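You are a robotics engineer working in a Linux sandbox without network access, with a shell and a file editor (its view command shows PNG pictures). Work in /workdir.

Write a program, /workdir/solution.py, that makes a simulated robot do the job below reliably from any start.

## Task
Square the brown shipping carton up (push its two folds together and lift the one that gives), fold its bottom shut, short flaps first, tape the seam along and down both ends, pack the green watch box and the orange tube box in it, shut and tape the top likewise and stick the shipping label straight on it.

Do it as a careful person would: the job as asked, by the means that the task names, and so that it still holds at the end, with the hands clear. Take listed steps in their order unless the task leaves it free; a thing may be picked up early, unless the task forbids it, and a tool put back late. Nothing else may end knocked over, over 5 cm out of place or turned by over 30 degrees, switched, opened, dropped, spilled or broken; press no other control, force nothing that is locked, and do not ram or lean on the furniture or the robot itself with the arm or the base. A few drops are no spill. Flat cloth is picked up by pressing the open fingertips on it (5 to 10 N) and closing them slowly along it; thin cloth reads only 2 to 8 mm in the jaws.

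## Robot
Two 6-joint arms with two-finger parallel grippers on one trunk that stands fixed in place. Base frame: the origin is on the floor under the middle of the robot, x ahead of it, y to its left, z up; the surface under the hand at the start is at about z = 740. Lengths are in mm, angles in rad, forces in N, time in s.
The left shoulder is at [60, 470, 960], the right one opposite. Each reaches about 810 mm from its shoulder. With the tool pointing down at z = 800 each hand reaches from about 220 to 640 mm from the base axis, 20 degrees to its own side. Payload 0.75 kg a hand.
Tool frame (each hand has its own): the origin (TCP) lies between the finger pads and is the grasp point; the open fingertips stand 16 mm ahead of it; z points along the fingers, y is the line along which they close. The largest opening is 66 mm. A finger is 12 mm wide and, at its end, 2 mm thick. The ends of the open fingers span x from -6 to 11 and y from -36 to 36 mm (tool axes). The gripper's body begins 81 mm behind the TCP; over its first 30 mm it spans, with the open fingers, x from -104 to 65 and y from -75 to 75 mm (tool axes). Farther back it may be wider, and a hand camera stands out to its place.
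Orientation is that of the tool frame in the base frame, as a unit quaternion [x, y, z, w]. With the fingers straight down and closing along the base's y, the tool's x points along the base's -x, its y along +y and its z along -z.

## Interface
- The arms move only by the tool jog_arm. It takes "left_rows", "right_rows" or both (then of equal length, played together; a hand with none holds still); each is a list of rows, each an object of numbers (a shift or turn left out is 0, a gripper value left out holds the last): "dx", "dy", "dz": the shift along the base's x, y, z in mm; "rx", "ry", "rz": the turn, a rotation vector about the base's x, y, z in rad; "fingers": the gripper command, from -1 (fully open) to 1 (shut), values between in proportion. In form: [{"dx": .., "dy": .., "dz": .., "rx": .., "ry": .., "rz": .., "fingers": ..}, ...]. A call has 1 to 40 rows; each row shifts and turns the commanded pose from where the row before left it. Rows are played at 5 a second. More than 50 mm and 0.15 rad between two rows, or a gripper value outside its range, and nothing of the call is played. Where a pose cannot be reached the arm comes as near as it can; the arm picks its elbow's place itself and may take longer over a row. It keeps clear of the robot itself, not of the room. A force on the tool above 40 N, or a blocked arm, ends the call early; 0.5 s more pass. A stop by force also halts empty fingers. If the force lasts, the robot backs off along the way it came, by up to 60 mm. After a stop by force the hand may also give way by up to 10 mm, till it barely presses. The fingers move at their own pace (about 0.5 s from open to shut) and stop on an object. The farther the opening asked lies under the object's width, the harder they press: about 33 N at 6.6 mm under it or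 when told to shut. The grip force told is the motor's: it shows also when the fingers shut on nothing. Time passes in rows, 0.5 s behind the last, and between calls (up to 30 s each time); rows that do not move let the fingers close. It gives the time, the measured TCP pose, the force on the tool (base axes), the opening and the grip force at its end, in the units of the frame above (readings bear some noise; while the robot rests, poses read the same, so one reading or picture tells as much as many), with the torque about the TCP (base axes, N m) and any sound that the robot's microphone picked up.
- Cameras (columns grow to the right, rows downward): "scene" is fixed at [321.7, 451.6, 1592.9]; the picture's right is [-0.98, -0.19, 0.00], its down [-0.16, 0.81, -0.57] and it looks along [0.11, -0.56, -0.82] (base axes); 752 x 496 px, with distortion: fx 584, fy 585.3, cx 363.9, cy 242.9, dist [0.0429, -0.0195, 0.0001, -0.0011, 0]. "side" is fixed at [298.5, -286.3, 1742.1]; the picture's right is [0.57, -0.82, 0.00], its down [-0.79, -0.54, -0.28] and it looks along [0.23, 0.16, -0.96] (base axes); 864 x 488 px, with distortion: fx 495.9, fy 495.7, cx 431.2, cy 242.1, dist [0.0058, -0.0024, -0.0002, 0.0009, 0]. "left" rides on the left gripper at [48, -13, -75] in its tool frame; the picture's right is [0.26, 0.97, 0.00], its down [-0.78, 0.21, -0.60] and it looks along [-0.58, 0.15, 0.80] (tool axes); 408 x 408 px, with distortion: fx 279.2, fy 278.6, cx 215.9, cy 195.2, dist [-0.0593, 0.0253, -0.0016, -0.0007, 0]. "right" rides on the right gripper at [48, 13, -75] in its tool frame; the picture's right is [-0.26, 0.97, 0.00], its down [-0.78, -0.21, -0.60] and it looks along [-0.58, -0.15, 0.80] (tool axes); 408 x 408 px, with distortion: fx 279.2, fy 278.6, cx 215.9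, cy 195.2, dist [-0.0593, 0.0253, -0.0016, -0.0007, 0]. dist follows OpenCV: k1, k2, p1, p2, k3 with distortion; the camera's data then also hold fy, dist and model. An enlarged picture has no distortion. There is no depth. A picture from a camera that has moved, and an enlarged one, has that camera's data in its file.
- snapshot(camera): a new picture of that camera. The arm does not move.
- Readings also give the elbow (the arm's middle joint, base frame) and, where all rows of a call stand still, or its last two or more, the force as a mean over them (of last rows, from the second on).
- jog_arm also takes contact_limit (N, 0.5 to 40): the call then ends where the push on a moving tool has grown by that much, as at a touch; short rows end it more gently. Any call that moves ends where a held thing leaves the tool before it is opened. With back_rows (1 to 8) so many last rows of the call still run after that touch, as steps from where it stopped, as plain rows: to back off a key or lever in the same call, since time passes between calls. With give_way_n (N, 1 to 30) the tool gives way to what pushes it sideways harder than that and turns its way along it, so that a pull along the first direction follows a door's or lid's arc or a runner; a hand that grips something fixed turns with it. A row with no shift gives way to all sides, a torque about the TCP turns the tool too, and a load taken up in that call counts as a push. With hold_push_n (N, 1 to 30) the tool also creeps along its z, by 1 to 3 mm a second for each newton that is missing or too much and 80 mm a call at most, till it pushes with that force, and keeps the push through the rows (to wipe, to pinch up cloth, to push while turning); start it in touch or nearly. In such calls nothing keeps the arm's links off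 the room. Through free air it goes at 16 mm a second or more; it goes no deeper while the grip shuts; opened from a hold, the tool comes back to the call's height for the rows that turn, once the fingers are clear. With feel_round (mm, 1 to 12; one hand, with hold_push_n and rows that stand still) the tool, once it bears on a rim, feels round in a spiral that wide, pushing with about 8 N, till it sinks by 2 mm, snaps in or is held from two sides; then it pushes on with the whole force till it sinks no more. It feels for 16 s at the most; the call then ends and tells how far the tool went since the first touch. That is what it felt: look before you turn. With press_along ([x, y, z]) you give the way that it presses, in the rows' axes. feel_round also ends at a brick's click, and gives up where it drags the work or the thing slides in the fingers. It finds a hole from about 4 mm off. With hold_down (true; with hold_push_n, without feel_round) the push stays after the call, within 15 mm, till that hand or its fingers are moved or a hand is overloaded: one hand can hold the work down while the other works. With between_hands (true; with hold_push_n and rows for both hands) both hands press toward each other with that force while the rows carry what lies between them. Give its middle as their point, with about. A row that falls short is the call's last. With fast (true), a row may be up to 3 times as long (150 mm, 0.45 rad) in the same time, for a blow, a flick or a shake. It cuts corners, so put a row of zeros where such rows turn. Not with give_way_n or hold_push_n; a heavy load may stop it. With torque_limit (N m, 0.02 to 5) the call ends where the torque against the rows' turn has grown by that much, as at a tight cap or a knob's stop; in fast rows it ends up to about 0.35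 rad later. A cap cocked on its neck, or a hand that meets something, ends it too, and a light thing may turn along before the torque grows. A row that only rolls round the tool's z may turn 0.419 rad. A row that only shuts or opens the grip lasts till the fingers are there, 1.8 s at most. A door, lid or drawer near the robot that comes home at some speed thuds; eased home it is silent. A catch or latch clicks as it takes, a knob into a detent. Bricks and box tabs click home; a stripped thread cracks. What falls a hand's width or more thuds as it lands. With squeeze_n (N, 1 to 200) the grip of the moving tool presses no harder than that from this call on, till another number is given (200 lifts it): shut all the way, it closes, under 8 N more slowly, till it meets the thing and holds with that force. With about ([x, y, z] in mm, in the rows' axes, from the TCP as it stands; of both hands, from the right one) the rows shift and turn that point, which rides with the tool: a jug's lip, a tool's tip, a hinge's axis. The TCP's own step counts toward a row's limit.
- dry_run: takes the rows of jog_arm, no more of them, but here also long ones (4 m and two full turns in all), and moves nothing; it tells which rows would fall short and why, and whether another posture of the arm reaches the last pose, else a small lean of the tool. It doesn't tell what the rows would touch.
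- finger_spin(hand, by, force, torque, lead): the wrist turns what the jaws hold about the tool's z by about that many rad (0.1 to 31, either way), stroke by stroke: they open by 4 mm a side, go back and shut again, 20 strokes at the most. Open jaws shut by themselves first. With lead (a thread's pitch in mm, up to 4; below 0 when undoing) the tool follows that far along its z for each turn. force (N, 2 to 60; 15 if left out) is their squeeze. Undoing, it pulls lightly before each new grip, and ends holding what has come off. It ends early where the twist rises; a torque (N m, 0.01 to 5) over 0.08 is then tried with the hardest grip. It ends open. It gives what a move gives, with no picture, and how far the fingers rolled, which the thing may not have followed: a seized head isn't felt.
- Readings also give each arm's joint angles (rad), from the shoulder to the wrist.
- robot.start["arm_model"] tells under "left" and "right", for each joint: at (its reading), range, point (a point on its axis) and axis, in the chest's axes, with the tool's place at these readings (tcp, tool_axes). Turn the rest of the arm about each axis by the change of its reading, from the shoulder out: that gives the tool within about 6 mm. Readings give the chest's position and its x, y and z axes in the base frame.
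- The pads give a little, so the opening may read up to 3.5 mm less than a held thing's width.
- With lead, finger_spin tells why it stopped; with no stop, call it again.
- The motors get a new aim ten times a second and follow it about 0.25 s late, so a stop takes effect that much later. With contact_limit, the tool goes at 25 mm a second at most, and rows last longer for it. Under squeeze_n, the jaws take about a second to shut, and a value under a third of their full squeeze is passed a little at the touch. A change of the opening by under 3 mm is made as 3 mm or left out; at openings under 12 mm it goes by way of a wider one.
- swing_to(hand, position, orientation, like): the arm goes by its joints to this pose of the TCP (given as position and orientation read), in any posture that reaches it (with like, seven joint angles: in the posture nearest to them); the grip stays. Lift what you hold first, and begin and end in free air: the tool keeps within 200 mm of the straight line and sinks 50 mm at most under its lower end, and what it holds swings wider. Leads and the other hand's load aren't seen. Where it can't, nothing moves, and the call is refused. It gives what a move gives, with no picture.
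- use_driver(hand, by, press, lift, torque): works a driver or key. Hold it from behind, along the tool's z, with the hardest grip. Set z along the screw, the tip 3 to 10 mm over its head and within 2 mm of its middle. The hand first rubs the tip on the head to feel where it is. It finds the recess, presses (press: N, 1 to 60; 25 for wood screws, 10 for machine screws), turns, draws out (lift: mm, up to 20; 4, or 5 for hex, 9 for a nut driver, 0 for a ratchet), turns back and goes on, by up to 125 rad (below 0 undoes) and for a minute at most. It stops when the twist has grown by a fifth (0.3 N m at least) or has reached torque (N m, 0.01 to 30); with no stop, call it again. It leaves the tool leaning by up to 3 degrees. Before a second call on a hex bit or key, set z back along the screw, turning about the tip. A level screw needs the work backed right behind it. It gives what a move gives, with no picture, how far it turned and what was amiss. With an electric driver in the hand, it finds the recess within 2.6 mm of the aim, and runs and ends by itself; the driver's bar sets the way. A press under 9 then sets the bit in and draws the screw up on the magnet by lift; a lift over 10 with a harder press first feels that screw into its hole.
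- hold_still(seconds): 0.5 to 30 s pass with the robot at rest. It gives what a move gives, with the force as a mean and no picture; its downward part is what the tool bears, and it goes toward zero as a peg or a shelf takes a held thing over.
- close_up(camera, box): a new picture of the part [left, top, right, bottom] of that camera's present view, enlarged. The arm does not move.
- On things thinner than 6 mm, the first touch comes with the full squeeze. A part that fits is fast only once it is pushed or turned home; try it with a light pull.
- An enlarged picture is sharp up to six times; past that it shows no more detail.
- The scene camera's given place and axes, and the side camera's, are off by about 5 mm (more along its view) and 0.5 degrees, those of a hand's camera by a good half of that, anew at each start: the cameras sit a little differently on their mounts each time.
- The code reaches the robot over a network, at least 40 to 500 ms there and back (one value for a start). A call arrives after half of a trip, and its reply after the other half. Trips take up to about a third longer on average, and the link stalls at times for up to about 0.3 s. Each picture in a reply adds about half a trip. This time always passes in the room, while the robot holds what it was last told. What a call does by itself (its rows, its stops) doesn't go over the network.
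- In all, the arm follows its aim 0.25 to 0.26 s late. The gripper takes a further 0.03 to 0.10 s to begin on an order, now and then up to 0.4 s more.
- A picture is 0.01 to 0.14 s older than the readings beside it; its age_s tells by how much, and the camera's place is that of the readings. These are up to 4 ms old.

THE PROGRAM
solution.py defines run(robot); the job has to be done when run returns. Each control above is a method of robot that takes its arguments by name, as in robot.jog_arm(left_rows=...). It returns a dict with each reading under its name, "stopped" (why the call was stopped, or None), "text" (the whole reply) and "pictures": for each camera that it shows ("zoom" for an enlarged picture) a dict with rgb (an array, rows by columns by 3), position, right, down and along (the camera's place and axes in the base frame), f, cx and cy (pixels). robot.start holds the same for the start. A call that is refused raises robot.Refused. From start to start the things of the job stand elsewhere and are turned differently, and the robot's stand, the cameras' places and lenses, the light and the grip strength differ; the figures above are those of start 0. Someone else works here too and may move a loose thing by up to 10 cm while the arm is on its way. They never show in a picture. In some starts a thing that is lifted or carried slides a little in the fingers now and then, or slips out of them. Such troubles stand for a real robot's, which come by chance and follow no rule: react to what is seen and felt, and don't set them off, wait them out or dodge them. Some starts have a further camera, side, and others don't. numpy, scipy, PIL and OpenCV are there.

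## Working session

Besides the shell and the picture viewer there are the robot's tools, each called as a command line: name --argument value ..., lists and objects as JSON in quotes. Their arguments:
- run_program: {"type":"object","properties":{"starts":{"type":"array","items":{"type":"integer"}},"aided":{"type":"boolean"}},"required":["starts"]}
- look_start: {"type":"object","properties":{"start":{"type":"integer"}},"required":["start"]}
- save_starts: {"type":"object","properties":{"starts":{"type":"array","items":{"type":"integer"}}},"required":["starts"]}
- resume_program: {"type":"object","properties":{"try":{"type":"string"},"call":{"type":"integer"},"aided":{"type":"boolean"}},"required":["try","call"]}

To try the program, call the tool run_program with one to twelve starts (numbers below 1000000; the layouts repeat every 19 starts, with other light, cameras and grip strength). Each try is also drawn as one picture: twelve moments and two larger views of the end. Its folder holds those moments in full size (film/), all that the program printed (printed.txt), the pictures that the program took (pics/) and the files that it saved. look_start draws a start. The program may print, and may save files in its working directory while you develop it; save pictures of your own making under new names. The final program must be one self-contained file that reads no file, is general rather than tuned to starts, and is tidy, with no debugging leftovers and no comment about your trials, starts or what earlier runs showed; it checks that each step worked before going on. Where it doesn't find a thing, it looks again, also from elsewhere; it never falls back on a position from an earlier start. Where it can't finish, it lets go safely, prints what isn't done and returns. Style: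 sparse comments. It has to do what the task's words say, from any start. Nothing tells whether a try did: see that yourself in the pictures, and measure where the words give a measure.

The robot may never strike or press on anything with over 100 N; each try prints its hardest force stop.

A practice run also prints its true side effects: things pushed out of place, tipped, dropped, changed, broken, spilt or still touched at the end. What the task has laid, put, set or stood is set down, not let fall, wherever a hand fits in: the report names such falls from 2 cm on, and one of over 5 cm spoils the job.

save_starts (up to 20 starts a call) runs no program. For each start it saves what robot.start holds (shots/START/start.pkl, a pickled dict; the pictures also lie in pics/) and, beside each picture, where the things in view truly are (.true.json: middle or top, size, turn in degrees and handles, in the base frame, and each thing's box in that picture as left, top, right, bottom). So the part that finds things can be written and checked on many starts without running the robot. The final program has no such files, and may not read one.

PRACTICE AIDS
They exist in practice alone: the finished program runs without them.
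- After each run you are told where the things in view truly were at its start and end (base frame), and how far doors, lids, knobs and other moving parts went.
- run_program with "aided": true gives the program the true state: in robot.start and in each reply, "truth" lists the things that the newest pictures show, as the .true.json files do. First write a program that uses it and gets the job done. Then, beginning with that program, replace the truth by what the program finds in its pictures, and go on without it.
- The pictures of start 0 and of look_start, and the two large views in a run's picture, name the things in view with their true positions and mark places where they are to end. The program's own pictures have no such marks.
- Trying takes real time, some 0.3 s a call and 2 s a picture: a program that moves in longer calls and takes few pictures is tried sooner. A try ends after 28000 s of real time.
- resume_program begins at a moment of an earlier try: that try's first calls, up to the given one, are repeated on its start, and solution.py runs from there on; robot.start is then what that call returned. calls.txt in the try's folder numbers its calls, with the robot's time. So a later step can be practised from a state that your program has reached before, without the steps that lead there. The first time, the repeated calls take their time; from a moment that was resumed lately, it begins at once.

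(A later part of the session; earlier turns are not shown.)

```bash
cd /workdir
ls runs | tail -32; cat dev/leg.py dev/near.py dev/strip.py dev/nearpic.py /tmp/legs.py; cp /tmp/legs.py dev/legs.py; cat dev/xlib.py
```

```text
055_start2
055_start4
055_start7
056_start0
056_start2
056_start5
057_start1
057_start10
057_start11
057_start15
057_start16
057_start2
057_start3
057_start5
057_start6
057_start7
057_start8
057_start9
058_start38
058_start39
058_start41
058_start43
058_start45
058_start46
058_start48
058_start50
058_start51
058_start52
058_start55
058_start56
059_start48
060_start48
import glob,re,sys
rows=[]
for d in [d for a in sys.argv[1:] for d in sorted(glob.glob('/workdir/runs/%s*'%a))]:
    L=open(d+'/log.txt').read().split('\n')
    for i,a in enumerate(L):
        if a.startswith('ready'):
            s=''; info=None; j=i+1
            while j<len(L)-1 and not re.match(r'1\d\d [0-9]|TROUBLE|taped',L[j]):
                if 'heard' in L[j]: s+='*'*L[j].count('rip')+'S'*L[j].count('snap')
                elif re.match(r'1\d\d -',L[j]):
                    s+='.'
                    if re.match(r'1\d\d -36',L[j]): info=re.search(r'R (\[.*?\] \[.*?\])',L[j])[1]+re.search(r' \[[^\]]*\] yaw -?\d+',L[j])[0]+' '+L[j+1].strip()
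                j+=1
            rows.append((s.count('*'),d[-11:],s,re.sub(' +',' ',info or '')))
for r in sorted(rows): print('%s %-10s %s'%r[1:])
import glob,re,sys
for d in sorted(glob.glob('/workdir/runs/%s*'%sys.argv[1])):
    L=open(d+'/log.txt').read().split('\n'); out=[]; n=0; rips=0
    for i,(a,b) in enumerate(zip(L,L[1:])):
        if a.startswith('ready'): out=[]; n=1; rips=0
        if a.startswith('  NOTE heard'): rips+=a.count('rip')
        if n and out and a.startswith('  NOTE'): out.append('SNAP' if 'snap' in a else '*'*a.count('rip') or a[7:40])
        elif n and 'off in gun' in b:
            tag=a.split(' t=')[0].strip(); tip=re.search(r'R \[(.*?)\] \[(.*?)\]',a); rol=re.search(r'roller \[(.*?)\]',b)[1].split()
            if tip and re.match(r'-1\d\d',tag):
                t=tip[1].split(); c=tag.split(); out.append('%s,%s(%s,%s,%s)'%(t[0],t[2],*rol))
        if n and a.startswith('taped'): n=0; print(d.split('start')[1],'rips',rips,' '.join(out[1:]))
import glob,re,sys
for d in [d for a in sys.argv[1].split(',') for d in sorted(glob.glob('/workdir/runs/%s*'%a))]:
    L=open(d+'/log.txt').read().split('\n'); out=None
    for a,b in zip(L,L[1:]):
        if a.startswith('ready'): out=[]
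        if out is None: continue
        if a.startswith('  NOTE heard'): out.append(''.join({'rip':'*','snap':'SNAP'}[w] for w in re.findall('rip|snap',a)))
        elif 'off in gun' in b and (re.match(r'-?\d',a) or a.startswith('after')):
            c=a.split(' t=')[0].split(); t=re.search(r'R \[(.*?)\]',a)[1].split(); r=re.search(r'roller \[(.*?)\]',b)[1].split(); T=re.search(r'T \[(.*?)\]',b)[1].split(); turn=re.search(r'turn \[(.*?)\]',b)[1].split()
            if re.search(sys.argv[2],' '.join(c)): out.append('%s,%s|y%s T%s a%.0f'%(t[0],t[2],r[1],T[1],float(turn[2])))
        if a.startswith(('taped','TROUBLE')): print(d.split('start')[1],'  '.join(out)); out=None
exec(open('/workdir/dev/off2.py').read())
import glob,re
ims=[]
for r in sorted(glob.glob('/workdir/runs/%s*'%sys.argv[1])):
    fs=sorted(glob.glob(r+'/d*.pkl')); n=0; last=None; seen=set()
    for l in open(r+'/log.txt'):
        if re.match(r'  (fit|match|flap)',l): n+=1; last=n
        if l.startswith('  TAPE'):
            d=undump(fs[last-1]); box=Carton(**d['true']); P=box.at(-108.5,0,-30)
            key=box.p[2]>880,'True' in l
            if key in seen: continue
            seen.add(key)
            v=max(d['views'],key=lambda v:unit(v.cam.pos-P)@-box.R[:,0])
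            im=rect(v.cam,box.at(-108.5,0,0),-box.R[:,1],Z,(-60,60),(-100,20),s=2,grid=0)
            cv2.putText(im,r.split('start')[1]+' '+'tb'[int(key[0])]+' '+'FT'[key[1]],(5,20),0,0.6,(255,255,0),2); ims.append(im)
save(tile(ims,7,200,200))
exec(open('/workdir/dev/off2.py').read())
import glob
ims=[]
for r in sorted(glob.glob('/workdir/runs/%s*'%sys.argv[1])):
    best=None
    for f in sorted(glob.glob(r+'/d*_carton.pkl')):
        d=pickle.load(open(f,'rb')); t=d['true']
        if t and d['arm'] and t['p'][2]<870:
            box=Carton(**t); P=box.at(-108.5,0,-53)
            for i,v in enumerate(d['views']):
                w=unit(v['cam']['pos']-P)@-box.R[:,0]/norm(v['cam']['pos']-P)**0.3
                if best is None or w>best[0]: best=w,f,i,box
    if best:
        w,f,i,box=best; v=undump(f)['views'][i]
        im=rect(v.cam,box.at(-108.5,0,0),-box.R[:,1],Z,(-80,80),(-115,10),s=2,grid=0)
        cv2.putText(im,r.split('start')[1],(5,20),0,0.7,(255,255,0),2); ims.append(im)
save(tile(ims,4,320,250))


import pickle, time, zlib
np.set_printoptions(precision=2, suppress=True, linewidth=200)
_log = []


def print(*a):
    _log.append(' '.join(str(x) for x in a))
    open('log.txt', 'w').write('\n'.join(_log) + '\n')


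JOBS = []
TR, RAW, GAUGE = {}, {}, [np.zeros(3), 0.0]
_heard = Rig.heard


def gauged(t):
    R = rot_z(GAUGE[1]); t = dict(t)
    for k in ('centre', 'pivot'):
        if k in t: t[k] = R @ vec(*t[k]) + GAUGE[0]
    if 'handles' in t: t['handles'] = [R @ vec(*h) + GAUGE[0] for h in t['handles']]
    if 'axis' in t: t['axis'] = R @ vec(*t['axis'])
    if 'yaw' in t: t['yaw'] = t['yaw'] + math.degrees(GAUGE[1])
    return t


def heard(self, r):
    for t in (r.get('truth') or []):
        n = t['name'].replace('brown shipping ', ''); RAW[n] = t; TR[n] = gauged(t)
    for k, n in NAMES.items():
        job = JOBS and JOBS[0]
        if job and k in job.things and k in job.poses and n in TR and any(t['name'] == n for t in r.get('truth') or []):
            d = true_pose(k)[:2] - job.poses[k][:2]
            if norm(d) > 14 and (k, tuple(np.round(d / 10))) not in JOBS:
                JOBS.append((k, tuple(np.round(d / 10)))); print('  MOVED', k, np.round(d), 'yaw', round(TR[n]['yaw']), 'tilt', TR[n].get('tilt'), 'z', TR[n]['centre'][2], 't=%.0f' % self.last['time_s'])
    if 'left_position' in r:
        self.last = r
        self.calls = getattr(self, 'calls', 0) + 1
        extra = [l for l in r['text'].split('\n') if not l.startswith(('left_', 'right_', 'chest', 'time_s', 'left joints', 'right joints', 'truth', 'stops so far'))]
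        if any(extra) and self.calls > 1:
            print('  NOTE', ' / '.join(extra)[:200])
    return _heard(self, r)


Rig.heard = heard


def show(rig, arm, tag=''):
    p, R = arm.pose
    print(tag, arm.name[0], 't=%.0f' % rig.last['time_s'], p, 'lag', arm.goal[0] - p, 'a%.1f' % np.degrees(norm(unrot(R @ arm.goal[1].T))), 'F', arm.force, 'op', arm.opening)


def true_flat():
    if 'carton' not in TR:
        a = rad(TR['carton left wall']['yaw']) if 0 else math.atan2(*(TR['carton back wall']['centre'] - TR['carton left wall']['centre'])[1::-1])
        return vec(*(TR['carton left wall']['centre'][:2] + 105 * rot_z(a)[:2, 0]), a)
    c = TR['carton']; a = rad(c['yaw'])
    return vec(c['centre'][0] + 75 * math.cos(a), c['centre'][1] + 75 * math.sin(a), a)


def ang(n):
    return TR['carton ' + n]['now']


QNEAR = vec(0.6, 0.4, 1.3, 0, 1.2, 0)


def angs():
    return ' '.join('%s=%.0f' % (''.join(w[0] for w in n.split()[1:]), t['now']) for n, t in sorted(TR.items()) if 'now' in t and (abs(t['now']) > 0.5 and 'back wall' not in n))



NAMES = {'green': 'green watch box', 'orange': 'orange tube box', 'gun': 'red tape gun', 'label': 'shipping label', 'board': 'order board', 'leaflet': 'carton leaflet'}


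def true_pose(name):
    try:
        if name == 'flat': return true_flat()
        t = TR[NAMES[name]]
        return vec(*t['centre'][:2], rad(t['yaw'] + 90 * (name in ('label', 'board', 'leaflet'))))
    except KeyError:
        return None


def pack_views(views):
    return [dict(cam={k: v for k, v in v.cam.__dict__.items() if k not in ('rgb', 'given')}, png=cv2.imencode('.jpg', v.cam.rgb[..., ::-1], [1, 96])[1], free=np.packbits(v.free > 0), grey=v.grey) for v in views]
```

```bash
cd /workdir && python3 dev/leg.py 058 | cut -c1-200; python3 dev/strip.py 058 '^1\d\d' | cut -c1-330 | head -30
```

```text
058_start39 ....       [108 2 -39] [ 5 1 -6] [ 382 -107 922] yaw 2 roller [121 -2 -40] off in gun [ 4 12 4] turn [ 0.1 -0.5 3.9] T [ 0.2 -0.6 -0.1]
058_start43 ....       [103 5 -38] [ 4 1 -7] [ 374 -110 922] yaw 4 roller [122 1 -38] off in gun [ 3 19 4] turn [ 0.1 -0.6 6.1] T [ 0.2 -0.5 -0.1]
058_start43 ....       [103 5 -41] [ 4 2 -7] [ 371 -106 922] yaw 2 roller [122 5 -42] off in gun [ 4 19 1] turn [-0.1 0.7 6.3] T [ 0.1 -0.5 -0.1]
058_start43 ....       [109 2 -40] [ 5 1 -8] [ 365 -104 848] yaw 0 roller [119 17 -42] off in gun [ 3 11 -15] turn [-0.6 3.3 3.7] T [ 0. -0.7 -0.1]
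058_start48 ....       [111 -1 -40] [ 7 1 -8] [ 369 -103 922] yaw 3 roller [121 22 -43] off in gun [ 4 10 -23] turn [-1.2 6.7 3.5] T [ 0.1 -0.7 -0.1]
058_start48 ....       [114 -3 -40] [ 6 0 -8] [371 -99 922] yaw 3 roller [124 48 -34] off in gun [ -4 11 -51] turn [-1.5 8. 3.9] T [-0. -0.8 -0.4]
058_start50 ....       [112 1 -43] [ 1 -1 -6] [ 407 -112 922] yaw 8 roller [122 0 -43] off in gun [ 2 10 1] turn [-0. 0.1 3.6] T [ 0.2 -0.6 -0. ]
058_start51 ....       [111 0 -39] [ 6 1 -7] [ 373 -111 922] yaw 5 roller [121 34 -43] off in gun [ 5 10 -34] turn [-1.2 6.7 3. ] T [ 0. -0.8 -0.2]
058_start52 ....       [101 -1 -40] [ 4 1 -8] [ 395 -101 848] yaw 1 roller [121 11 -42] off in gun [ 5 20 -12] turn [-0.7 4. 6.4] T [ 0.1 -0.5 -0.1]
058_start52 ....       [102 0 -40] [ 4 1 -7] [ 396 -101 848] yaw 2 roller [121 5 -43] off in gun [ 6 19 -5] turn [-0.3 1.9 6. ] T [ 0.1 -0.5 -0.1]
058_start52 ....       [102 1 -41] [ 6 1 -7] [ 397 -101 848] yaw 2 roller [120 8 -41] off in gun [ 3 18 -7] turn [-0.4 2. 5.6] T [ 0.1 -0.6 -0.1]
058_start52 ....       [104 1 -39] [ 4 1 -6] [ 397 -101 848] yaw 2 roller [121 9 -39] off in gun [ 2 16 -8] turn [-0.5 2.6 5.3] T [ 0.1 -0.5 -0.2]
058_start55 ....       [103 4 -33] [-4 -2 -6] [ 422 -114 922] yaw 8 roller [121 5 -35] off in gun [ 5 17 -1] turn [-0.2 1.1 4.9] T [ 0.2 -0.3 -0.1]
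058_start55 ....       [104 2 -40] [ 0 0 -7] [ 416 -111 922] yaw 7 roller [121 7 -44] off in gun [ 7 17 -5] turn [-0.4 2.3 4.7] T [ 0.2 -0.4 -0. ]
058_start55 ....       [105 0 -39] [ 5 1 -7] [403 -99 848] yaw 3 roller [122 21 -42] off in gun [ 5 17 -21] turn [-1. 5.7 5.3] T [ 0.1 -0.7 -0.2]
058_start43 ....*      [101 3 -39] [ 6 2 -7] [ 366 -103 848] yaw 0 roller [121 -1 -38] off in gun [ 1 20 5] turn [ 0.1 -0.7 6.3] T [ 0. -0.5 0. ]
058_start45 .*...      [110 1 -38] [ 6 1 -7] [ 376 -108 922] yaw 3 roller [119 -4 -39] off in gun [2 9 6] turn [ 0.2 -0.8 3.1] T [ 0.2 -0.6 -0. ]
058_start52 *....      [104 0 -40] [ 4 1 -7] [ 397 -101 848] yaw 2 roller [121 6 -41] off in gun [ 4 16 -6] turn [-0.4 2. 5.2] T [ 0.1 -0.6 -0. ]
058_start52 *....      [104 0 -41] [ 4 1 -7] [ 396 -101 848] yaw 2 roller [121 4 -42] off in gun [ 4 17 -4] turn [-0.3 1.4 5.6] T [ 0.1 -0.6 -0.2]
058_start52 .*...      [105 0 -40] [ 5 0 -7] [ 397 -101 848] yaw 2 roller [121 6 -41] off in gun [ 4 16 -6] turn [-0.3 1.5 5.1] T [ 0.1 -0.6 -0.2]
058_start52 ..*..      [103 -1 -41] [ 4 0 -7] [ 395 -101 848] yaw 1 roller [122 4 -41] off in gun [ 3 20 -5] turn [-0.3 1.5 6.2] T [ 0.1 -0.6 -0.1]
058_start52 ....*      [106 3 -40] [ 4 2 -7] [ 402 -120 922] yaw 4 roller [121 8 -42] off in gun [ 4 14 -4] turn [-0.3 1.5 4.8] T [ 0.2 -0.6 -0.1]
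058_start55 *....      [105 -1 -40] [ 5 1 -8] [403 -99 848] yaw 3 roller [120 7 -47] off in gun [ 9 14 -8] turn [-0.3 1.6 3.8] T [ 0. -0.7 -0.1]
058_start38 .*.*..     [112 3 -40] [ 3 1 -7] [ 411 -123 922] yaw 7 roller [122 7 -41] off in gun [ 2 10 -3] turn [-0.1 0.8 3.4] T [ 0.2 -0.7 -0.1]
058_start46 .*...*     [112 -3 -39] [ 6 2 -6] [ 367 -143 922] yaw 5 roller [123 5 -43] off in gun [ 6 10 -7] turn [-0.2 1.1 3.3] T [ 0.2 -0.8 -0.1]
058_start41 .*.*.*.    [112 4 -40] [ 3 0 -8] [ 411 -115 922] yaw 1 roller [122 2 -40] off in gun [ 1 10 2] turn [-0.1 0.5 3.1] T [ 0.1 -0.7 -0. ]
058_start51 .*.*.*.    [111 1 -39] [ 6 1 -8] [385 -92 922] yaw 8 roller [122 -1 -39] off in gun [ 2 11 2] turn [-0. 0.1 3.4] T [ 0.2 -0.7 -0. ]
058_start56 .*.*.*.    [111 2 -40] [ 6 2 -7] [ 378 -119 922] yaw 5 roller [121 5 -41] off in gun [ 3 10 -3] turn [-0.1 0.5 3.1] T [ 0.2 -0.8 -0.1]
058_start38 *.*S.*.*.  [109 -4 -40] [ 5 0 -8] [ 406 -110 848] yaw 0 roller [121 1 -41] off in gun [ 3 11 -4] turn [-0.2 1.1 3.7] T [ 0.1 -0.8 -0.1]
058_start39 *.*S.*.*.  [112 -1 -39] [ 5 1 -8] [ 375 -103 848] yaw -1 roller [121 7 -41] off in gun [ 3 8 -7] turn [-0.3 1.5 2.6] T [ 0. -0.8 -0.1]
058_start41 *.*S.*.*.  [112 -1 -40] [ 5 0 -7] [ 398 -100 848] yaw 0 roller [121 7 -43] off in gun [ 4 8 -8] turn [-0.4 1.9 2.6] T [ 0.1 -0.9 -0.1]
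058_start45 *.*.*..*   [114 0 -39] [ 6 1 -7] [371 -99 848] yaw -2 roller [122 -1 -36] off in gun [-1 8 1] turn [ 0. -0. 2.9] T [ 0.1 -0.8 -0.1]
058_start51 *.*S.*.*.  [111 3 -39] [ 6 0 -7] [ 365 -116 848] yaw 1 roller [120 4 -39] off in gun [ 1 9 -1] turn [-0. 0.2 2.8] T [ 0.1 -0.8 -0. ]
058_start56 *.*S.*.*.  [110 -2 -40] [ 5 1 -7] [ 369 -102 848] yaw 2 roller [121 1 -40] off in gun [ 2 11 -3] turn [-0.1 0.7 3.5] T [ 0.1 -0.7 -0.1]
38 113,-60|y7 T-0.6 a3  *  112,-40|y7 T-0.7 a3  *  111,-14|y6 T-0.6 a3  111,-3|y5 T-0.7 a3  103,9|y7 T-0.2 a3  *  103,10|y4 T-0.1 a3  99,15|y0 T-0.1 a3  91,17|y9 T0.1 a2  90,15|y9 T-0. a2  *  *  *  *  *  *  *  *  *  SNAP
38 *  111,-59|y-2 T-0.6 a3  SNAP*  109,-40|y1 T-0.8 a4  *  109,-21|y1 T-0.8 a4  *  108,-6|y2 T-0.7 a4  100,10|y8 T-0.4 a4  93,17|y11 T0.2 a2  88,16|y5 T0.2 a2  *  *  *  *  *  *  *  *  *  *SNAP*  SNAP
39 108,-56|y1 T-0.6 a4  108,-39|y-2 T-0.6 a4  108,-22|y-1 T-0.6 a4  108,-5|y-2 T-0.7 a4  101,9|y2 T-0.3 a4  97,16|y1 T-0.1 a4  89,18|y-3 T0.1 a4  *  *  *  *  *  *  *  *  *  *  SNAP
39 *  113,-57|y6 T-0.7 a3  SNAP*  112,-39|y7 T-0.8 a3  *  112,-21|y8 T-0.8 a3  *  112,-6|y8 T-0.8 a3  105,10|y10 T-0.5 a3  97,19|y10 T0.1 a2  91,19|y8 T0.2 a1  *  89,15|y5 T0. a2  *  *  *  *  **  **  *  *  *  SNAP*  SNAP
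41 112,-58|y1 T-0.6 a3  *  112,-40|y2 T-0.7 a3  *  112,-19|y0 T-0.7 a3  *  111,-2|y0 T-0.7 a3  102,9|y1 T-0.3 a3  99,13|y3 T0. a3  91,14|y-1 T0.2 a3  *  90,12|y-1 T0. a3  *  *  *  *  *  *  *  *
41 *  113,-57|y7 T-0.8 a3  SNAP*  112,-40|y7 T-0.9 a3  *  112,-22|y7 T-0.8 a3  *  112,-6|y7 T-0.8 a3  105,10|y10 T-0.5 a3  95,19|y10 T0.2 a2  89,19|y10 T0.2 a1  *  89,16|y5 T0. a0  *  *  *  *  *  *  *  *  SNAP*  SNAP
43 106,-59|y5 T-0.4 a5  103,-41|y5 T-0.5 a6  103,-21|y4 T-0.5 a6  103,-5|y6 T-0.5 a6  96,9|y4 T-0.2 a6  94,17|y9 T0.1 a5  *  *  *  *  *  *  SNAP*  *  *  SNAP
43 106,-60|y0 T-0.4 a5  103,-38|y1 T-0.5 a6  104,-21|y2 T-0.5 a6  104,-6|y3 T-0.5 a6  96,9|y4 T-0.2 a6  93,17|y13 T0.2 a3  *  *  *  *  *  **  *  *  *  *  SNAP
43 111,-57|y16 T-0.6 a3  109,-40|y17 T-0.7 a4  108,-21|y15 T-0.7 a4  108,-6|y18 T-0.7 a4  99,10|y23 T-0.4 a4  97,18|y18 T0. a3  95,20|y17 T-0. a3  88,20|y20 T0. a2  *  *SNAP
43 104,-58|y-1 T-0.4 a6  101,-39|y-1 T-0.5 a6  101,-22|y-2 T-0.5 a6  101,-5|y-2 T-0.5 a7  *  93,7|y-2 T-0.1 a6  88,19|y6 T0.2 a3  *  *  *  *  *  *  *  *  *  SNAP*  SNAP
45 111,-58|y-5 T-0.6 a4  *  110,-38|y-4 T-0.6 a3  110,-21|y-4 T-0.6 a4  110,-3|y-4 T-0.6 a4  104,9|y-1 T-0.3 a4  100,15|y-2 T-0. a4  88,16|y-2 T0.2 a4  *  *  **  **  *  *  *  *  *  *  SNAP
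45 *  115,-52|y-3 T-0.6 a3  *  114,-39|y-1 T-0.8 a3  *  114,-20|y-3 T-0.7 a3  114,-7|y-3 T-0.7 a3  *  104,8|y6 T-0.4 a2  92,15|y4 T0.2 a2  90,11|y-4 T0. a2  *  *  *  *  *  *  *  *  *  *  *SNAP*  SNAP
46 113,-54|y4 T-0.7 a2  *  112,-39|y5 T-0.8 a3  112,-19|y8 T-0.6 a2  112,-5|y5 T-0.6 a2  *  110,7|y8 T-0.6 a3  105,17|y8 T-0.2 a3  101,20|y6 T-0.2 a2  93,22|y11 T-0. a2  92,18|y10 T-0. a2  *  *  **  *  *  *  *  *  *
48 112,-57|y27 T-0.7 a4  111,-40|y22 T-0.7 a4  111,-20|y25 T-0.6 a4  111,-7|y22 T-0.6 a4  108,8|y26 T-0.5 a4  98,20|y30 T0. a3  96,20|y21 T-0. a3  92,21|y21 T0.1 a4  91,17|y24 T-0.1 a4  *  *  SNAP
48 114,-57|y49 T-0.8 a3  114,-40|y48 T-0.8 a4  113,-25|y48 T-0.8 a3  112,-4|y43 T-0.6 a3  110,9|y33 T-0.5 a2  111,10|y31 T-0.3 a1  102,17|y25 T0. a-0  97,18|y25 T-0. a-0  91,19|y24 T0. a-0  88,11|y24 T0.1 a0  *  SNAP
50 113,-61|y-2 T-0.6 a4  112,-43|y0 T-0.6 a4  112,-13|y1 T-0.6 a4  110,2|y1 T-0.6 a3  106,6|y2 T-0.3 a3  103,10|y2 T-0. a4  96,16|y-1 T0. a4  92,17|y1 T0.1 a2  *  *  *  *  *  *  *  *
51 113,-60|y35 T-0.7 a2  111,-39|y34 T-0.8 a3  111,-20|y36 T-0.8 a3  112,-4|y35 T-0.8 a3  110,6|y34 T-0.6 a3  98,18|y40 T-0. a2  90,20|y36 T0.1 a2  88,18|y37 T0. a1
51 112,-59|y-1 T-0.7 a3  *  111,-39|y-1 T-0.7 a3  *  111,-18|y0 T-0.6 a3  *  110,-4|y-2 T-0.7 a4  103,12|y0 T-0.4 a4  102,12|y-1 T-0.1 a4  94,16|y-3 T0. a4  88,20|y0 T0.1 a2  *  **  *  *  *  *  *  *  *  *  *  SNAP
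51 *  113,-59|y4 T-0.7 a3  SNAP*  111,-39|y4 T-0.8 a3  *  111,-20|y7 T-0.8 a4  *  110,-6|y2 T-0.6 a4  102,10|y11 T-0.3 a4  90,15|y12 T0.1 a2  *  89,14|y5 T0. a2  *  *  *  *  *  *  *  *  *SNAP*  SNAP
52 108,-59|y4 T-0.5 a5  106,-40|y8 T-0.6 a5  105,-23|y8 T-0.5 a5  105,-2|y7 T-0.5 a5  *  97,12|y9 T-0.2 a5  98,14|y9 T-0. a4  *  *  *  *  *  *  *
52 103,-60|y1 T-0.5 a5  103,-41|y4 T-0.6 a6  *  102,-22|y2 T-0.6 a7  101,-6|y4 T-0.6 a6  94,9|y5 T-0.3 a6  92,19|y8 T0.1 a2  SNAP*  *  *  *  *  *  *
52 105,-59|y11 T-0.5 a5  101,-40|y11 T-0.5 a6  101,-22|y11 T-0.4 a6  100,-6|y11 T-0.4 a6  93,11|y13 T-0.2 a6  93,17|y17 T0.1 a4  *  *  *  *  *  *  *  *  *  SNAP*  SNAP
52 *  106,-60|y-2 T-0.4 a5  104,-41|y4 T-0.6 a6  103,-21|y6 T-0.4 a6  103,-5|y5 T-0.4 a5  97,9|y7 T-0.2 a6  90,17|y13 T0.2 a2  SNAP*  *  *  *  *  *  *  *  *  SNAP*  SNAP
52 105,-58|y-1 T-0.4 a5  102,-40|y5 T-0.5 a6  101,-22|y6 T-0.5 a6  101,-6|y3 T-0.4 a6  97,9|y5 T-0.2 a6  92,18|y10 T0.2 a3  *  *  *  *  *  *  *  *  *  SNAP*  SNAP
52 108,-59|y2 T-0.5 a4  *  105,-40|y6 T-0.6 a5  104,-23|y7 T-0.5 a5  104,-4|y7 T-0.5 a5  96,9|y9 T-0.2 a6  SNAP*  92,16|y12 T0.1 a3  *  *  *  *  *  *
52 107,-60|y9 T-0.5 a5  104,-39|y9 T-0.5 a5  103,-21|y9 T-0.6 a6  103,-6|y6 T-0.5 a6  94,9|y10 T-0.2 a6  91,16|y11 T0.2 a3  *  *  *  *  *  *  *  *  *  SNAP*  SNAP
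52 *  107,-59|y3 T-0.5 a4  104,-40|y6 T-0.6 a5  104,-21|y6 T-0.6 a6  103,-5|y5 T-0.6 a5  95,10|y10 T-0.2 a5  91,17|y13 T0.2 a3  SNAP*  *  *  *  *  *  *  *  *  SNAP*  SNAP
52 105,-60|y3 T-0.5 a5  102,-41|y8 T-0.6 a6  102,-22|y4 T-0.5 a6  102,-5|y4 T-0.5 a6  94,10|y8 T-0.2 a6  90,16|y12 T0.2 a2  *  *  *  *  *  *  *
55 107,-59|y0 T-0.4 a3  104,-40|y7 T-0.4 a5  103,-17|y7 T-0.4 a4  103,0|y5 T-0.4 a5  103,4|y6 T-0.4 a5  98,11|y7 T-0. a5  *  *  *  *  *  *  *  SNAP*  *  SNAP
55 105,-57|y0 T-0.4 a4  103,-33|y5 T-0.3 a5  103,-21|y3 T-0.4 a5  103,-3|y2 T-0.4 a6  99,8|y2 T-0.2 a5  95,10|y4 T0.1 a6  *  *  *  *  *  *  *  *  *  *  SNAP
```

```bash
cd /workdir && grep -n -A75 "^ready" runs/058_start39/log.txt | head -80 | cut -c1-190
```

```text
132:ready      t=532 L [ -5 -16   2] [-3  0 14] R [146   2 -63] [ 6  2 -3] op 21.7 [ 382 -107  922] yaw 2 tilt 0 skew 1 [93 88 94 90] [0 1 0 1]
133-      roller [148  -4 -64] off in gun [1 3 7] turn [ 0.3 -1.5  0.9] T [0.  0.2 0.1]
134-116 -52 80 t=535 L [ -5 -16   2] [-2  1 14] R [108   2 -56] [10  2 -3] op 21.7 [ 382 -107  922] yaw 2 tilt 0 skew 1 [93 88 94 90] [0 1 0 1]
135-      roller [121   1 -58] off in gun [ 4 12  1] turn [-0.   0.2  3.9] T [-0.1 -0.6  0.1]
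136-116 -36 80 t=536 L [ -5 -16   2] [-1  0 14] R [108   2 -39] [ 5  1 -6] op 21.7 [ 382 -107  922] yaw 2 tilt 0 skew 1 [93 88 94 90] [0 1 0 1]
137-      roller [121  -2 -40] off in gun [ 4 12  4] turn [ 0.1 -0.5  3.9] T [ 0.2 -0.6 -0.1]
138-116 -20 80 t=538 L [ -5 -16   2] [-2  0 14] R [108   1 -22] [ 5  1 -6] op 21.7 [ 382 -107  922] yaw 2 tilt 0 skew 1 [93 88 94 90] [0 1 0 1]
139-      roller [122  -1 -23] off in gun [ 4 13  2] turn [ 0.  -0.   4.1] T [ 0.1 -0.6 -0.1]
140-116 -5 80  t=539 L [ -5 -16   2] [-2 -1 14] R [108  -1  -5] [ 5  1 -7] op 21.7 [ 382 -107  922] yaw 2 tilt 0 skew 1 [93 88 94 90] [0 1 0 1]
141-      roller [122  -2  -6] off in gun [ 4 14  2] turn [-0.   0.1  4.3] T [ 0.2 -0.7 -0. ]
142-116 6 80   t=541 L [ -5 -16   2] [-2 -1 15] R [101   2   9] [-2 -2 -6] op 21.7 [ 382 -107  922] yaw 2 tilt 0 skew 1 [93 88 94 90] [0 1 0 0]
143-      roller [116   2   7] off in gun [ 4 14  0] turn [-0.1  0.5  4.4] T [ 0.2 -0.3 -0.1]
144-113 16 79  t=542 L [ -5 -16   2] [-1 -1 14] R [97  2 16] [ 7  4 -2] op 21.7 [ 382 -107  922] yaw 2 tilt 0 skew 1 [93 88 94 90] [0 1 0 0]
145-      roller [112   1  15] off in gun [ 4 14  0] turn [-0.1  0.5  4.5] T [-0.  -0.1 -0. ]
146-100 16 77  t=544 L [ -5 -16   2] [ 0  0 14] R [89 -2 18] [ 6  3 -1] op 21.7 [ 382 -107  922] yaw 2 tilt 0 skew 1 [93 88 94 90] [0 1 0 0]
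147-      roller [103  -3  16] off in gun [ 4 14  2] turn [-0.   0.2  4.4] T [-0.1  0.1  0.1]
148-  NOTE heard: rip
149-98 11 75   t=545 L [ -5 -16   2] [-2  0 14] R [87 -2 14] [4 3 5] op 21.7 [ 382 -107  922] yaw 2 tilt 0 skew 1 [93 90 94 90] [0 1 0 0]
150-      roller [102  -1  14] off in gun [ 4 14 -1] turn [-0.1  0.7  4.5] T [ 0.  -0.1  0.1]
151-  NOTE heard: rip
152-70 11 62   t=549 L [ -5 -16   2] [-2  0 14] R [62 -4 11] [5 2 3] op 21.7 [ 382 -107  922] yaw 2 tilt 0 skew 1 [93 90 94 90] [0 1 0 0]
153-      roller [76 -6 14] off in gun [ 4 13  2] turn [-0.   0.   4.4] T [-0.1 -0.3  0.1]
154-aside      t=553 L [ 8 47  2] [ 0  0 15] R [61 -3 11] [3 2 2] op 21.7 [ 382 -107  922] yaw 2 tilt 0 skew 1 [93 90 93 90] [0 1 0 0]
155-      roller [73 -6 14] off in gun [ 3 12  3] turn [ 0. -0.  4.] T [-0.1 -0.2  0.1]
156-  NOTE heard: rip
157-45 11 56   t=556 L [ 8 47  2] [ 0  0 15] R [35 -1 10] [4 1 2] op 21.7 [ 382 -107  922] yaw 2 tilt 0 skew 1 [93 90 93 90] [0 1 0 0]
158-      roller [48 -3 13] off in gun [ 4 12  1] turn [-0.1  0.3  4. ] T [-0.2 -0.3  0.1]
159-  NOTE heard: rip
160-20 11 51   t=558 L [ 8 47  2] [ 0  1 15] R [ 9 -1  9] [3 3 2] op 21.7 [ 382 -107  922] yaw 2 tilt 0 skew 1 [93 90 93 90] [0 1 0 0]
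161-      roller [21 -3 14] off in gun [ 4 13  2] turn [-0.   0.2  4.2] T [-0.2 -0.4  0. ]
162-  NOTE heard: rip
163--5 11 46   t=560 L [ 8 47  2] [-1  0 16] R [-16  -1   8] [2 3 2] op 21.7 [ 382 -107  922] yaw 2 tilt 0 skew 1 [93 90 93 90] [0 1 0 0]
164-      roller [-3 -4 13] off in gun [ 4 13  3] turn [ 0.  -0.1  4.3] T [-0.1 -0.4  0.1]
165-after      t=562 L [ 8 47  2] [ 0  0 15] R [-17   3   4] [0 1 2] op 21.7 [ 382 -107  922] yaw 2 tilt 0 skew 1 [93 90 93 90] [0 1 0 0]
166-      roller [-7 -4 15] off in gun [ 3 14  6] turn [ 0.2 -0.9  4.8] T [-0.1 -0.3  0. ]
167-  NOTE heard: rip
168--36 11 28  t=564 L [ 8 47  2] [-1  1 15] R [-47  -2   4] [1 3 0] op 21.7 [ 382 -107  922] yaw 2 tilt 0 skew 1 [93 90 93 90] [0 1 0 0]
169-      roller [-38  -8  13] off in gun [ 3 12  6] turn [ 0.1 -0.8  4.1] T [-0.  -0.4  0.2]
170-  NOTE heard: rip
171--68 11 28  t=566 L [ 8 47  2] [-1  1 16] R [-79  -1   4] [2 3 0] op 21.7 [ 382 -107  922] yaw 2 tilt 0 skew 1 [93 90 93 90] [0 1 0 0]
172-      roller [-68  -8  14] off in gun [ 4 15  7] turn [ 0.2 -0.9  4.9] T [-0.  -0.4  0.1]
173-  NOTE heard: rip
174--100 11 28 t=568 L [ 8 47  2] [ 0  0 16] R [-107   -1    4] [ 1 -2  1] op 21.7 [ 382 -107  922] yaw 2 tilt 0 skew 1 [93 90 93 90] [0 1 0 0]
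175-      roller [-98  -7  14] off in gun [ 3 13  6] turn [ 0.1 -0.6  4.5] T [ 0.  -0.6  0.1]
176--121 11 28 t=570 L [ 8 47  2] [ 0  0 16] R [-129   -6   -3] [ 2 -2 -4] op 21.7 [ 382 -107  922] yaw 2 tilt 0 skew 1 [93 90 93 90] [0 1 0 0]
177-      roller [-124  -12   -1] off in gun [3 4 6] turn [ 0.1 -0.7  1.7] T [-0.   0.4  0.1]
178--121 -10 28 t=572 L [ 8 47  2] [-1  2 15] R [-127    1  -17] [ 0 -1 -2] op 21.7 [ 382 -107  922] yaw 2 tilt 0 skew 1 [93 90 93 90] [0 1 0 0]
179-      roller [-124   -5  -16] off in gun [2 2 7] turn [ 0.1 -0.8  1.4] T [-0.   0.4  0.1]
180-  NOTE heard: rip
181--116 -18 28 t=573 L [ 8 47  2] [ 0  0 16] R [-122    1  -23] [-7  0 -1] op 21.7 [ 382 -107  922] yaw 2 tilt 0 skew 1 [93 90 93 90] [0 1 0 0]
182-      roller [-121   -8  -25] off in gun [ 2 -1  9] turn [ 0.3 -1.4  0.6] T [-0.1  1.   0. ]
183-  NOTE heard: rip
184--116 -35 28 t=575 L [ 8 47  2] [ 1  0 14] R [-122   -2  -38] [-7  0 -2] op 21.7 [ 385 -106  922] yaw 3 tilt 0 skew 1 [93 90 93 90] [0 2 0 0]
185-      roller [-122  -13  -40] off in gun [ 2 -2 12] turn [ 0.4 -2.1  0.3] T [-0.1  1.2  0.1]
186--116 -52 28 t=576 L [ 8 47  2] [ 0  0 15] R [-122   -1  -55] [-6  0 -1] op 21.7 [ 385 -106  922] yaw 3 tilt 0 skew 1 [93 90 92 90] [0 2 0 0]
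187-      roller [-122  -13  -58] off in gun [ 2 -3 12] turn [ 0.4 -2.3  0.1] T [-0.1  1.1  0. ]
188-near leg   t=576 L [ 8 47  2] [ 0  0 15] R [-122   -1  -55] [-6  0 -1] op 21.7 [ 385 -106  922] yaw 3 tilt 0 skew 1 [93 90 92 90] [0 2 0 0]
189-      roller [-122  -13  -58] off in gun [ 2 -3 12] turn [ 0.4 -2.3  0.1] T [-0.1  1.1  0. ]
190-  NOTE heard: snap
191-taped      t=579 L [ 8 47  2] [ 1  0 15] R [-153    1   45] [ 1  1 -6] op 21.7 [ 385 -106  922] yaw 4 tilt 0 skew 1 [93 90 92 90] [0 2 0 0]
192-      roller [-153  -10   42] off in gun [ 1 -3 11] turn [ 0.4 -2.   0.2] T [0.  0.3 0.1]
193-gun down   t=591 L [ 8 47  2] [ 2  0 14] op 21.7 [ 385 -106  922] yaw 3 tilt 0 skew 1 [93 90 92 90] [0 2 0 0]
194-  fit  views 3 clear 0.38 shown 2.8 err [0 0 0] -0 skew -0 [-5  0  0  0]
195-seen       t=612 R [-100 -142   62] [ 1  2 -3] op 66.0 [ 385 -105  922] yaw 3 tilt 0 skew 1 [93 90 92 90] [0 2 0 0]
196-  TAPE (np.True_,)
197-== 5 turn the carton over t=612 calls 321 cpu 39
198-  choose left roll room 11.0 (1,) [ 0.76  0.62  2.    2.23  1.08 -2.69]
199-  choose right roll room 20.0 (-1,) [ 0.15  0.54  2.24  1.55  1.41 -2.74]
200-  fit? views 4 clear 0.34 shown 1.9 err [-1  0  0] -0 skew -0 [-5  0  0  0]
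201-squeezed   t=639 L [-36  79 -44] [0 9 2] R [-36 -78 -45] [-2 -9  2] op 66.0 [ 386 -106  922] yaw 3 tilt 0 skew 1 [93 90 92 90] [0 1 0 0]
202-over       t=644 L [417 -18 899] [-2 12  3] R [ 415 -175  899] [ -2 -10   0] op 66.0 bbf=90 fbf=90 ftf=1 lbf=92 lw=89 rbf=91 rw=89 [array([406.85, -19.88, 861.  ]), 144.23749975199024, 9
203-down       t=646 L [419 -18 887] [-4 12  8] R [ 416 -175  885] [ -4 -15   7] op 66.0 bbf=90 fbf=90 ftf=1 lbf=92 lw=89 rbf=91 rw=89 [array([407.85, -19.88, 849.  ]), -84.76250024800976, 9
204-  choose left roll room 14.6 (1,) [ 0.7   0.7   1.98 -0.94 -1.28 -1.15]
205-  choose right roll room 20.0 (-1,) [ 0.19  0.6   2.3  -1.45 -1.53 -1.3 ]
206-squeezed   t=679 L [345 -16 882] [-2  8  1] R [ 348 -174  884] [ 0 -6  2] op 66.0 bbf=90 fbf=90 ftf=1 lbf=92 lw=89 rbf=91 rw=89 [array([409.84, -17.87, 849.  ]), -89.76250024800976, 91]
207-over       t=684 L [34 78 13] [-2 10  1] R [ 34 -78  10] [-2 -8  2] op 66.0 [369 -96 861] yaw 1 tilt 2 skew -1 [0 5 0 3] [91 90 92 90]
--
384:ready      t=1239 L [ -1 -20   2] [-3  2 15] R [145  -3 -64] [ 1  0 -6] op 21.7 [ 375 -103  848] yaw -1 tilt 0 skew -1 [90 87 90 90] [90 90 90 90]
385-      roller [147   1 -64] off in gun [ 1  2 -4] turn [-0.1  0.6  0.7] T [ 0.1  0.1 -0.1]
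386-  NOTE heard: rip
```

```bash
cd /workdir && python3 dev/strip.py 058 '^-1\d\d' | cut -c1-260 | sed 's/  */ /g'
```

```text
38 * * * * * * * * * * -106,6|y-4 T-0.5 a3 -129,-2|y-9 T0.3 a1 -126,-17|y-1 T0.4 a1 * -122,-23|y-5 T1. a1 * -121,-39|y-9 T1.1 a0 -121,-56|y-5 T1.1 a0 SNAP
38 * SNAP* * * * * * * * * * * -105,6|y3 T-0.6 a4 -126,-4|y1 T0.4 a2 -125,-18|y5 T0.4 a2 * -123,-22|y7 T1.1 a2 -122,-40|y7 T1.2 a2 *SNAP* -122,-57|y3 T1.2 a2 SNAP
39 * * * * * * * * -107,4|y-7 T-0.6 a4 -129,-3|y-12 T0.4 a2 -127,-17|y-5 T0.4 a1 * -122,-23|y-8 T1. a1 * -122,-38|y-13 T1.2 a0 -122,-55|y-13 T1.1 a0 SNAP
39 * SNAP* * * * * * * * ** ** * -104,7|y2 T-0.8 a3 -126,-3|y2 T0.3 a2 -125,-18|y4 T0.4 a2 * -123,-22|y5 T1.3 a0 * -123,-39|y1 T1.2 a1 SNAP* -123,-56|y0 T1.3 a0 SNAP
41 * * * * * * * * * * * -108,6|y-14 T-0.6 a3 -129,-5|y-14 T0.3 a1 -125,-18|y-9 T0.4 a1 * -112,-19|y-15 T0.8 a-4 -110,-35|y-13 T0.9 a-5 -110,-52|y-9 T0.8 a-5
41 * SNAP* * * * * * * * * * -106,8|y5 T-0.8 a2 -130,-5|y-5 T0.4 a1 -126,-19|y3 T0.4 a1 * -118,-21|y5 T1. a-2 * -116,-39|y2 T0.9 a-2 SNAP* -116,-56|y1 T1. a-3 SNAP
43 * * * * * * SNAP* -106,1|y-3 T-0.4 a6 -126,-2|y-5 T0.3 a2 -126,-17|y3 T0.4 a3 * -120,-22|y-5 T1. a0 * -120,-37|y-11 T1.1 a1 -120,-54|y-10 T1.1 a0 SNAP
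43 * * * * * ** * * -107,3|y-6 T-0.5 a5 -128,-4|y-9 T0.4 a2 -126,-16|y-3 T0.4 a2 * -118,-21|y-12 T1.1 a-0 * -118,-38|y-13 T1.1 a-0 -118,-54|y-11 T1. a-1 SNAP
43 -106,4|y12 T-0.6 a4 -127,-3|y4 T0.3 a-0 -126,-17|y11 T0.4 a-1 -111,-18|y7 T0.7 a-4 -111,-36|y5 T0.8 a-5 * -110,-52|y6 T0.7 a-5 *SNAP
43 * * * * * * * * -108,1|y-1 T-0.5 a5 -127,-2|y-4 T0.4 a3 -127,-17|y2 T0.3 a3 * -119,-20|y-11 T1. a0 * -119,-37|y-9 T1. a0 SNAP* -119,-55|y-14 T1.1 a0 SNAP
45 * * * ** ** * * * * -104,4|y-8 T-0.6 a4 -126,-2|y-11 T0.3 a1 -126,-17|y-8 T0.4 a1 * -121,-21|y-8 T1. a1 -121,-38|y-9 T1.1 a1 * -121,-56|y-8 T1.1 a0 SNAP
45 * * * * * * * * * * * * -103,6|y-2 T-0.7 a3 -127,-3|y-5 T0.4 a2 -124,-18|y-1 T0.4 a2 * -119,-20|y0 T1.1 a2 * -119,-39|y0 T1.2 a1 *SNAP* -119,-56|y-4 T1.2 a2 SNAP
46 * * * * ** * * * * -103,7|y3 T-0.8 a4 -127,0|y-4 T0.3 a1 -126,-18|y0 T0.4 a1 * -116,-20|y-1 T1. a-3 * -113,-35|y-7 T1.1 a-5 -113,-51|y-6 T1. a-4
48 -103,6|y7 T-0.8 a4 -126,-3|y4 T0.3 a4 -128,-19|y11 T0.5 a4 * -125,-23|y3 T0.9 a3 -125,-39|y4 T1.2 a3 * -125,-55|y5 T1.1 a2 SNAP
48 * SNAP -127,-8|y-51 T0.2 a0 -137,-4|y-57 T0.4 a0 -136,-17|y-47 T0.4 a0 -117,-17|y-58 T0.6 a-0 -117,-34|y-51 T0.7 a-1 -117,-52|y-51 T0.7 a-0
50 * * * * * * * * -106,6|y-11 T-0.5 a4 -129,-1|y-12 T0.3 a1 -126,-18|y-7 T0.4 a0 -112,-17|y-13 T0.8 a-4 -110,-33|y-11 T0.8 a-4 -110,-52|y-7 T0.8 a-5
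51 -103,2|y18 T-0.2 a6 -116,7|y18 T-0.1 a4 -107,7|y26 T-0.7 a3 -111,6|y22 T-0.7 a3 -114,5|y20 T-0.9 a4 -120,4|y23 T-0.7 a4 -124,4|y23 T-0.2 a2 -124,2|y21 T-0.7 a3 -130,-13|y21 T-0.8 a7
51 * * * * ** * * * * * * * -106,7|y0 T-0.5 a3 -128,0|y-8 T0.3 a1 -125,-17|y-4 T0.4 a1 * -123,-21|y-3 T1. a1 -123,-38|y-2 T1. a1 * -123,-54|y-2 T1. a1 SNAP
51 * SNAP* * * * * * * * * * * -103,6|y9 T-0.8 a3 -127,-2|y5 T0.4 a2 -124,-17|y11 T0.5 a2 * -122,-22|y11 T1.2 a1 -123,-38|y6 T1.1 a0 *SNAP* -122,-55|y7 T1.2 a0 SNAP
52 * * * * * * * * -107,3|y-9 T-0.4 a4 -126,2|y-11 T0.3 a-0 -126,-19|y-9 T0.4 a-0 -107,-19|y-16 T0.6 a-7 -106,-34|y-12 T0.7 a-7 -105,-52|y-10 T0.7 a-7
52 * SNAP* * * * * * * -108,3|y-4 T-0.5 a4 -130,-5|y-7 T0.4 a-1 -126,-18|y-1 T0.4 a-1 -107,-17|y-10 T0.7 a-6 -107,-35|y-6 T0.6 a-6 -105,-53|y-6 T0.7 a-7
52 * * * * * * * -108,1|y6 T-0.4 a6 -128,-3|y1 T0.4 a3 -128,-19|y4 T0.5 a3 * -124,-23|y-3 T1.2 a1 * -123,-40|y-2 T1.2 a1 SNAP* -123,-56|y-5 T1.2 a0 SNAP
52 * SNAP* * * * * * * -107,2|y-4 T-0.5 a5 -128,-4|y-9 T0.4 a1 -125,-18|y1 T0.4 a1 * -120,-23|y-9 T1.1 a-1 * -120,-41|y-10 T1.2 a-0 SNAP* -120,-57|y-13 T1.2 a-1 SNAP
52 * * * * * * * -109,2|y-7 T-0.4 a5 -125,-2|y-8 T0.4 a2 -126,-19|y-3 T0.4 a2 * -121,-22|y-11 T1.2 a-1 * -121,-39|y-13 T1.2 a-1 SNAP* -121,-56|y-11 T1.2 a-0 SNAP
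52 * SNAP* * * * * * * -107,2|y-3 T-0.5 a4 -128,-4|y-11 T0.4 a-1 -125,-18|y-3 T0.4 a-0 -109,-18|y-10 T0.6 a-6 -107,-36|y-9 T0.6 a-7 -107,-51|y-8 T0.6 a-7
52 * * * * * * * -108,2|y1 T-0.5 a5 -128,-5|y-5 T0.4 a1 -124,-18|y3 T0.4 a2 * -118,-21|y-6 T1. a-0 * -118,-39|y-9 T1.2 a-0 SNAP* -118,-56|y-9 T1.2 a-1 SNAP
52 * SNAP* * * * * * * -107,2|y0 T-0.5 a5 -128,-4|y-8 T0.4 a1 -125,-18|y2 T0.4 a2 * -120,-22|y-7 T1.1 a-0 * -119,-39|y-11 T1.1 a-1 SNAP* -119,-57|y-11 T1.1 a-1 SNAP
52 * * * * * * -107,3|y-5 T-0.4 a5 -129,-5|y-11 T0.4 a0 -125,-18|y-5 T0.4 a-0 * -108,-19|y-13 T0.7 a-6 -105,-36|y-9 T0.6 a-7 -105,-52|y-7 T0.6 a-7
55 * * * * * * * -111,-2|y-7 T-0.2 a7 -129,-3|y-7 T0.3 a2 -129,-20|y-3 T0.6 a2 SNAP* -122,-24|y-15 T1.2 a0 * -122,-40|y-13 T1.2 a0 -122,-56|y-11 T1.1 a0 SNAP
55 * * * * * * * * -114,-3|y-2 T-0.1 a6 -131,-3|y-12 T0.4 a2 -127,-18|y-9 T0.4 a2 * -122,-24|y-16 T1.2 a-0 * -121,-38|y-19 T1. a-0 -121,-56|y-15 T1.2 a0 SNAP
55 * SNAP* * * * * * * -107,4|y2 T-0.5 a5 -129,-2|y-4 T0.3 a0 -127,-19|y2 T0.4 a-0 -113,-21|y-10 T0.8 a-6 -111,-36|y-9 T0.8 a-7 -110,-54|y-13 T0.7 a-8
55 * * * * * -108,4|y6 T-0.6 a4 -128,-2|y0 T0.3 a2 -127,-19|y6 T0.4 a2 * -124,-24|y3 T1.1 a1 * -123,-39|y2 T1.2 a0 SNAP* -123,-56|y4 T1. a1 SNAP
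56 * * * * * ** * * * * * -105,8|y-3 T-0.7 a2 -128,-3|y-8 T0.4 a0 -127,-17|y-4 T0.4 a1 * -116,-18|y-5 T0.8 a-2 * -115,-35|y-5 T0.9 a-3 -114,-51|y-4 T0.9 a-3
56 * SNAP* * * * * * * * * * * * -104,5|y0 T-0.6 a4 -126,-2|y-3 T0.4 a2 -126,-18|y5 T0.4 a2 * -122,-22|y5 T1.1 a2 -121,-37|y0 T1.2 a1 *SNAP* -121,-55|y-2 T1.1 a1 SNAP
```

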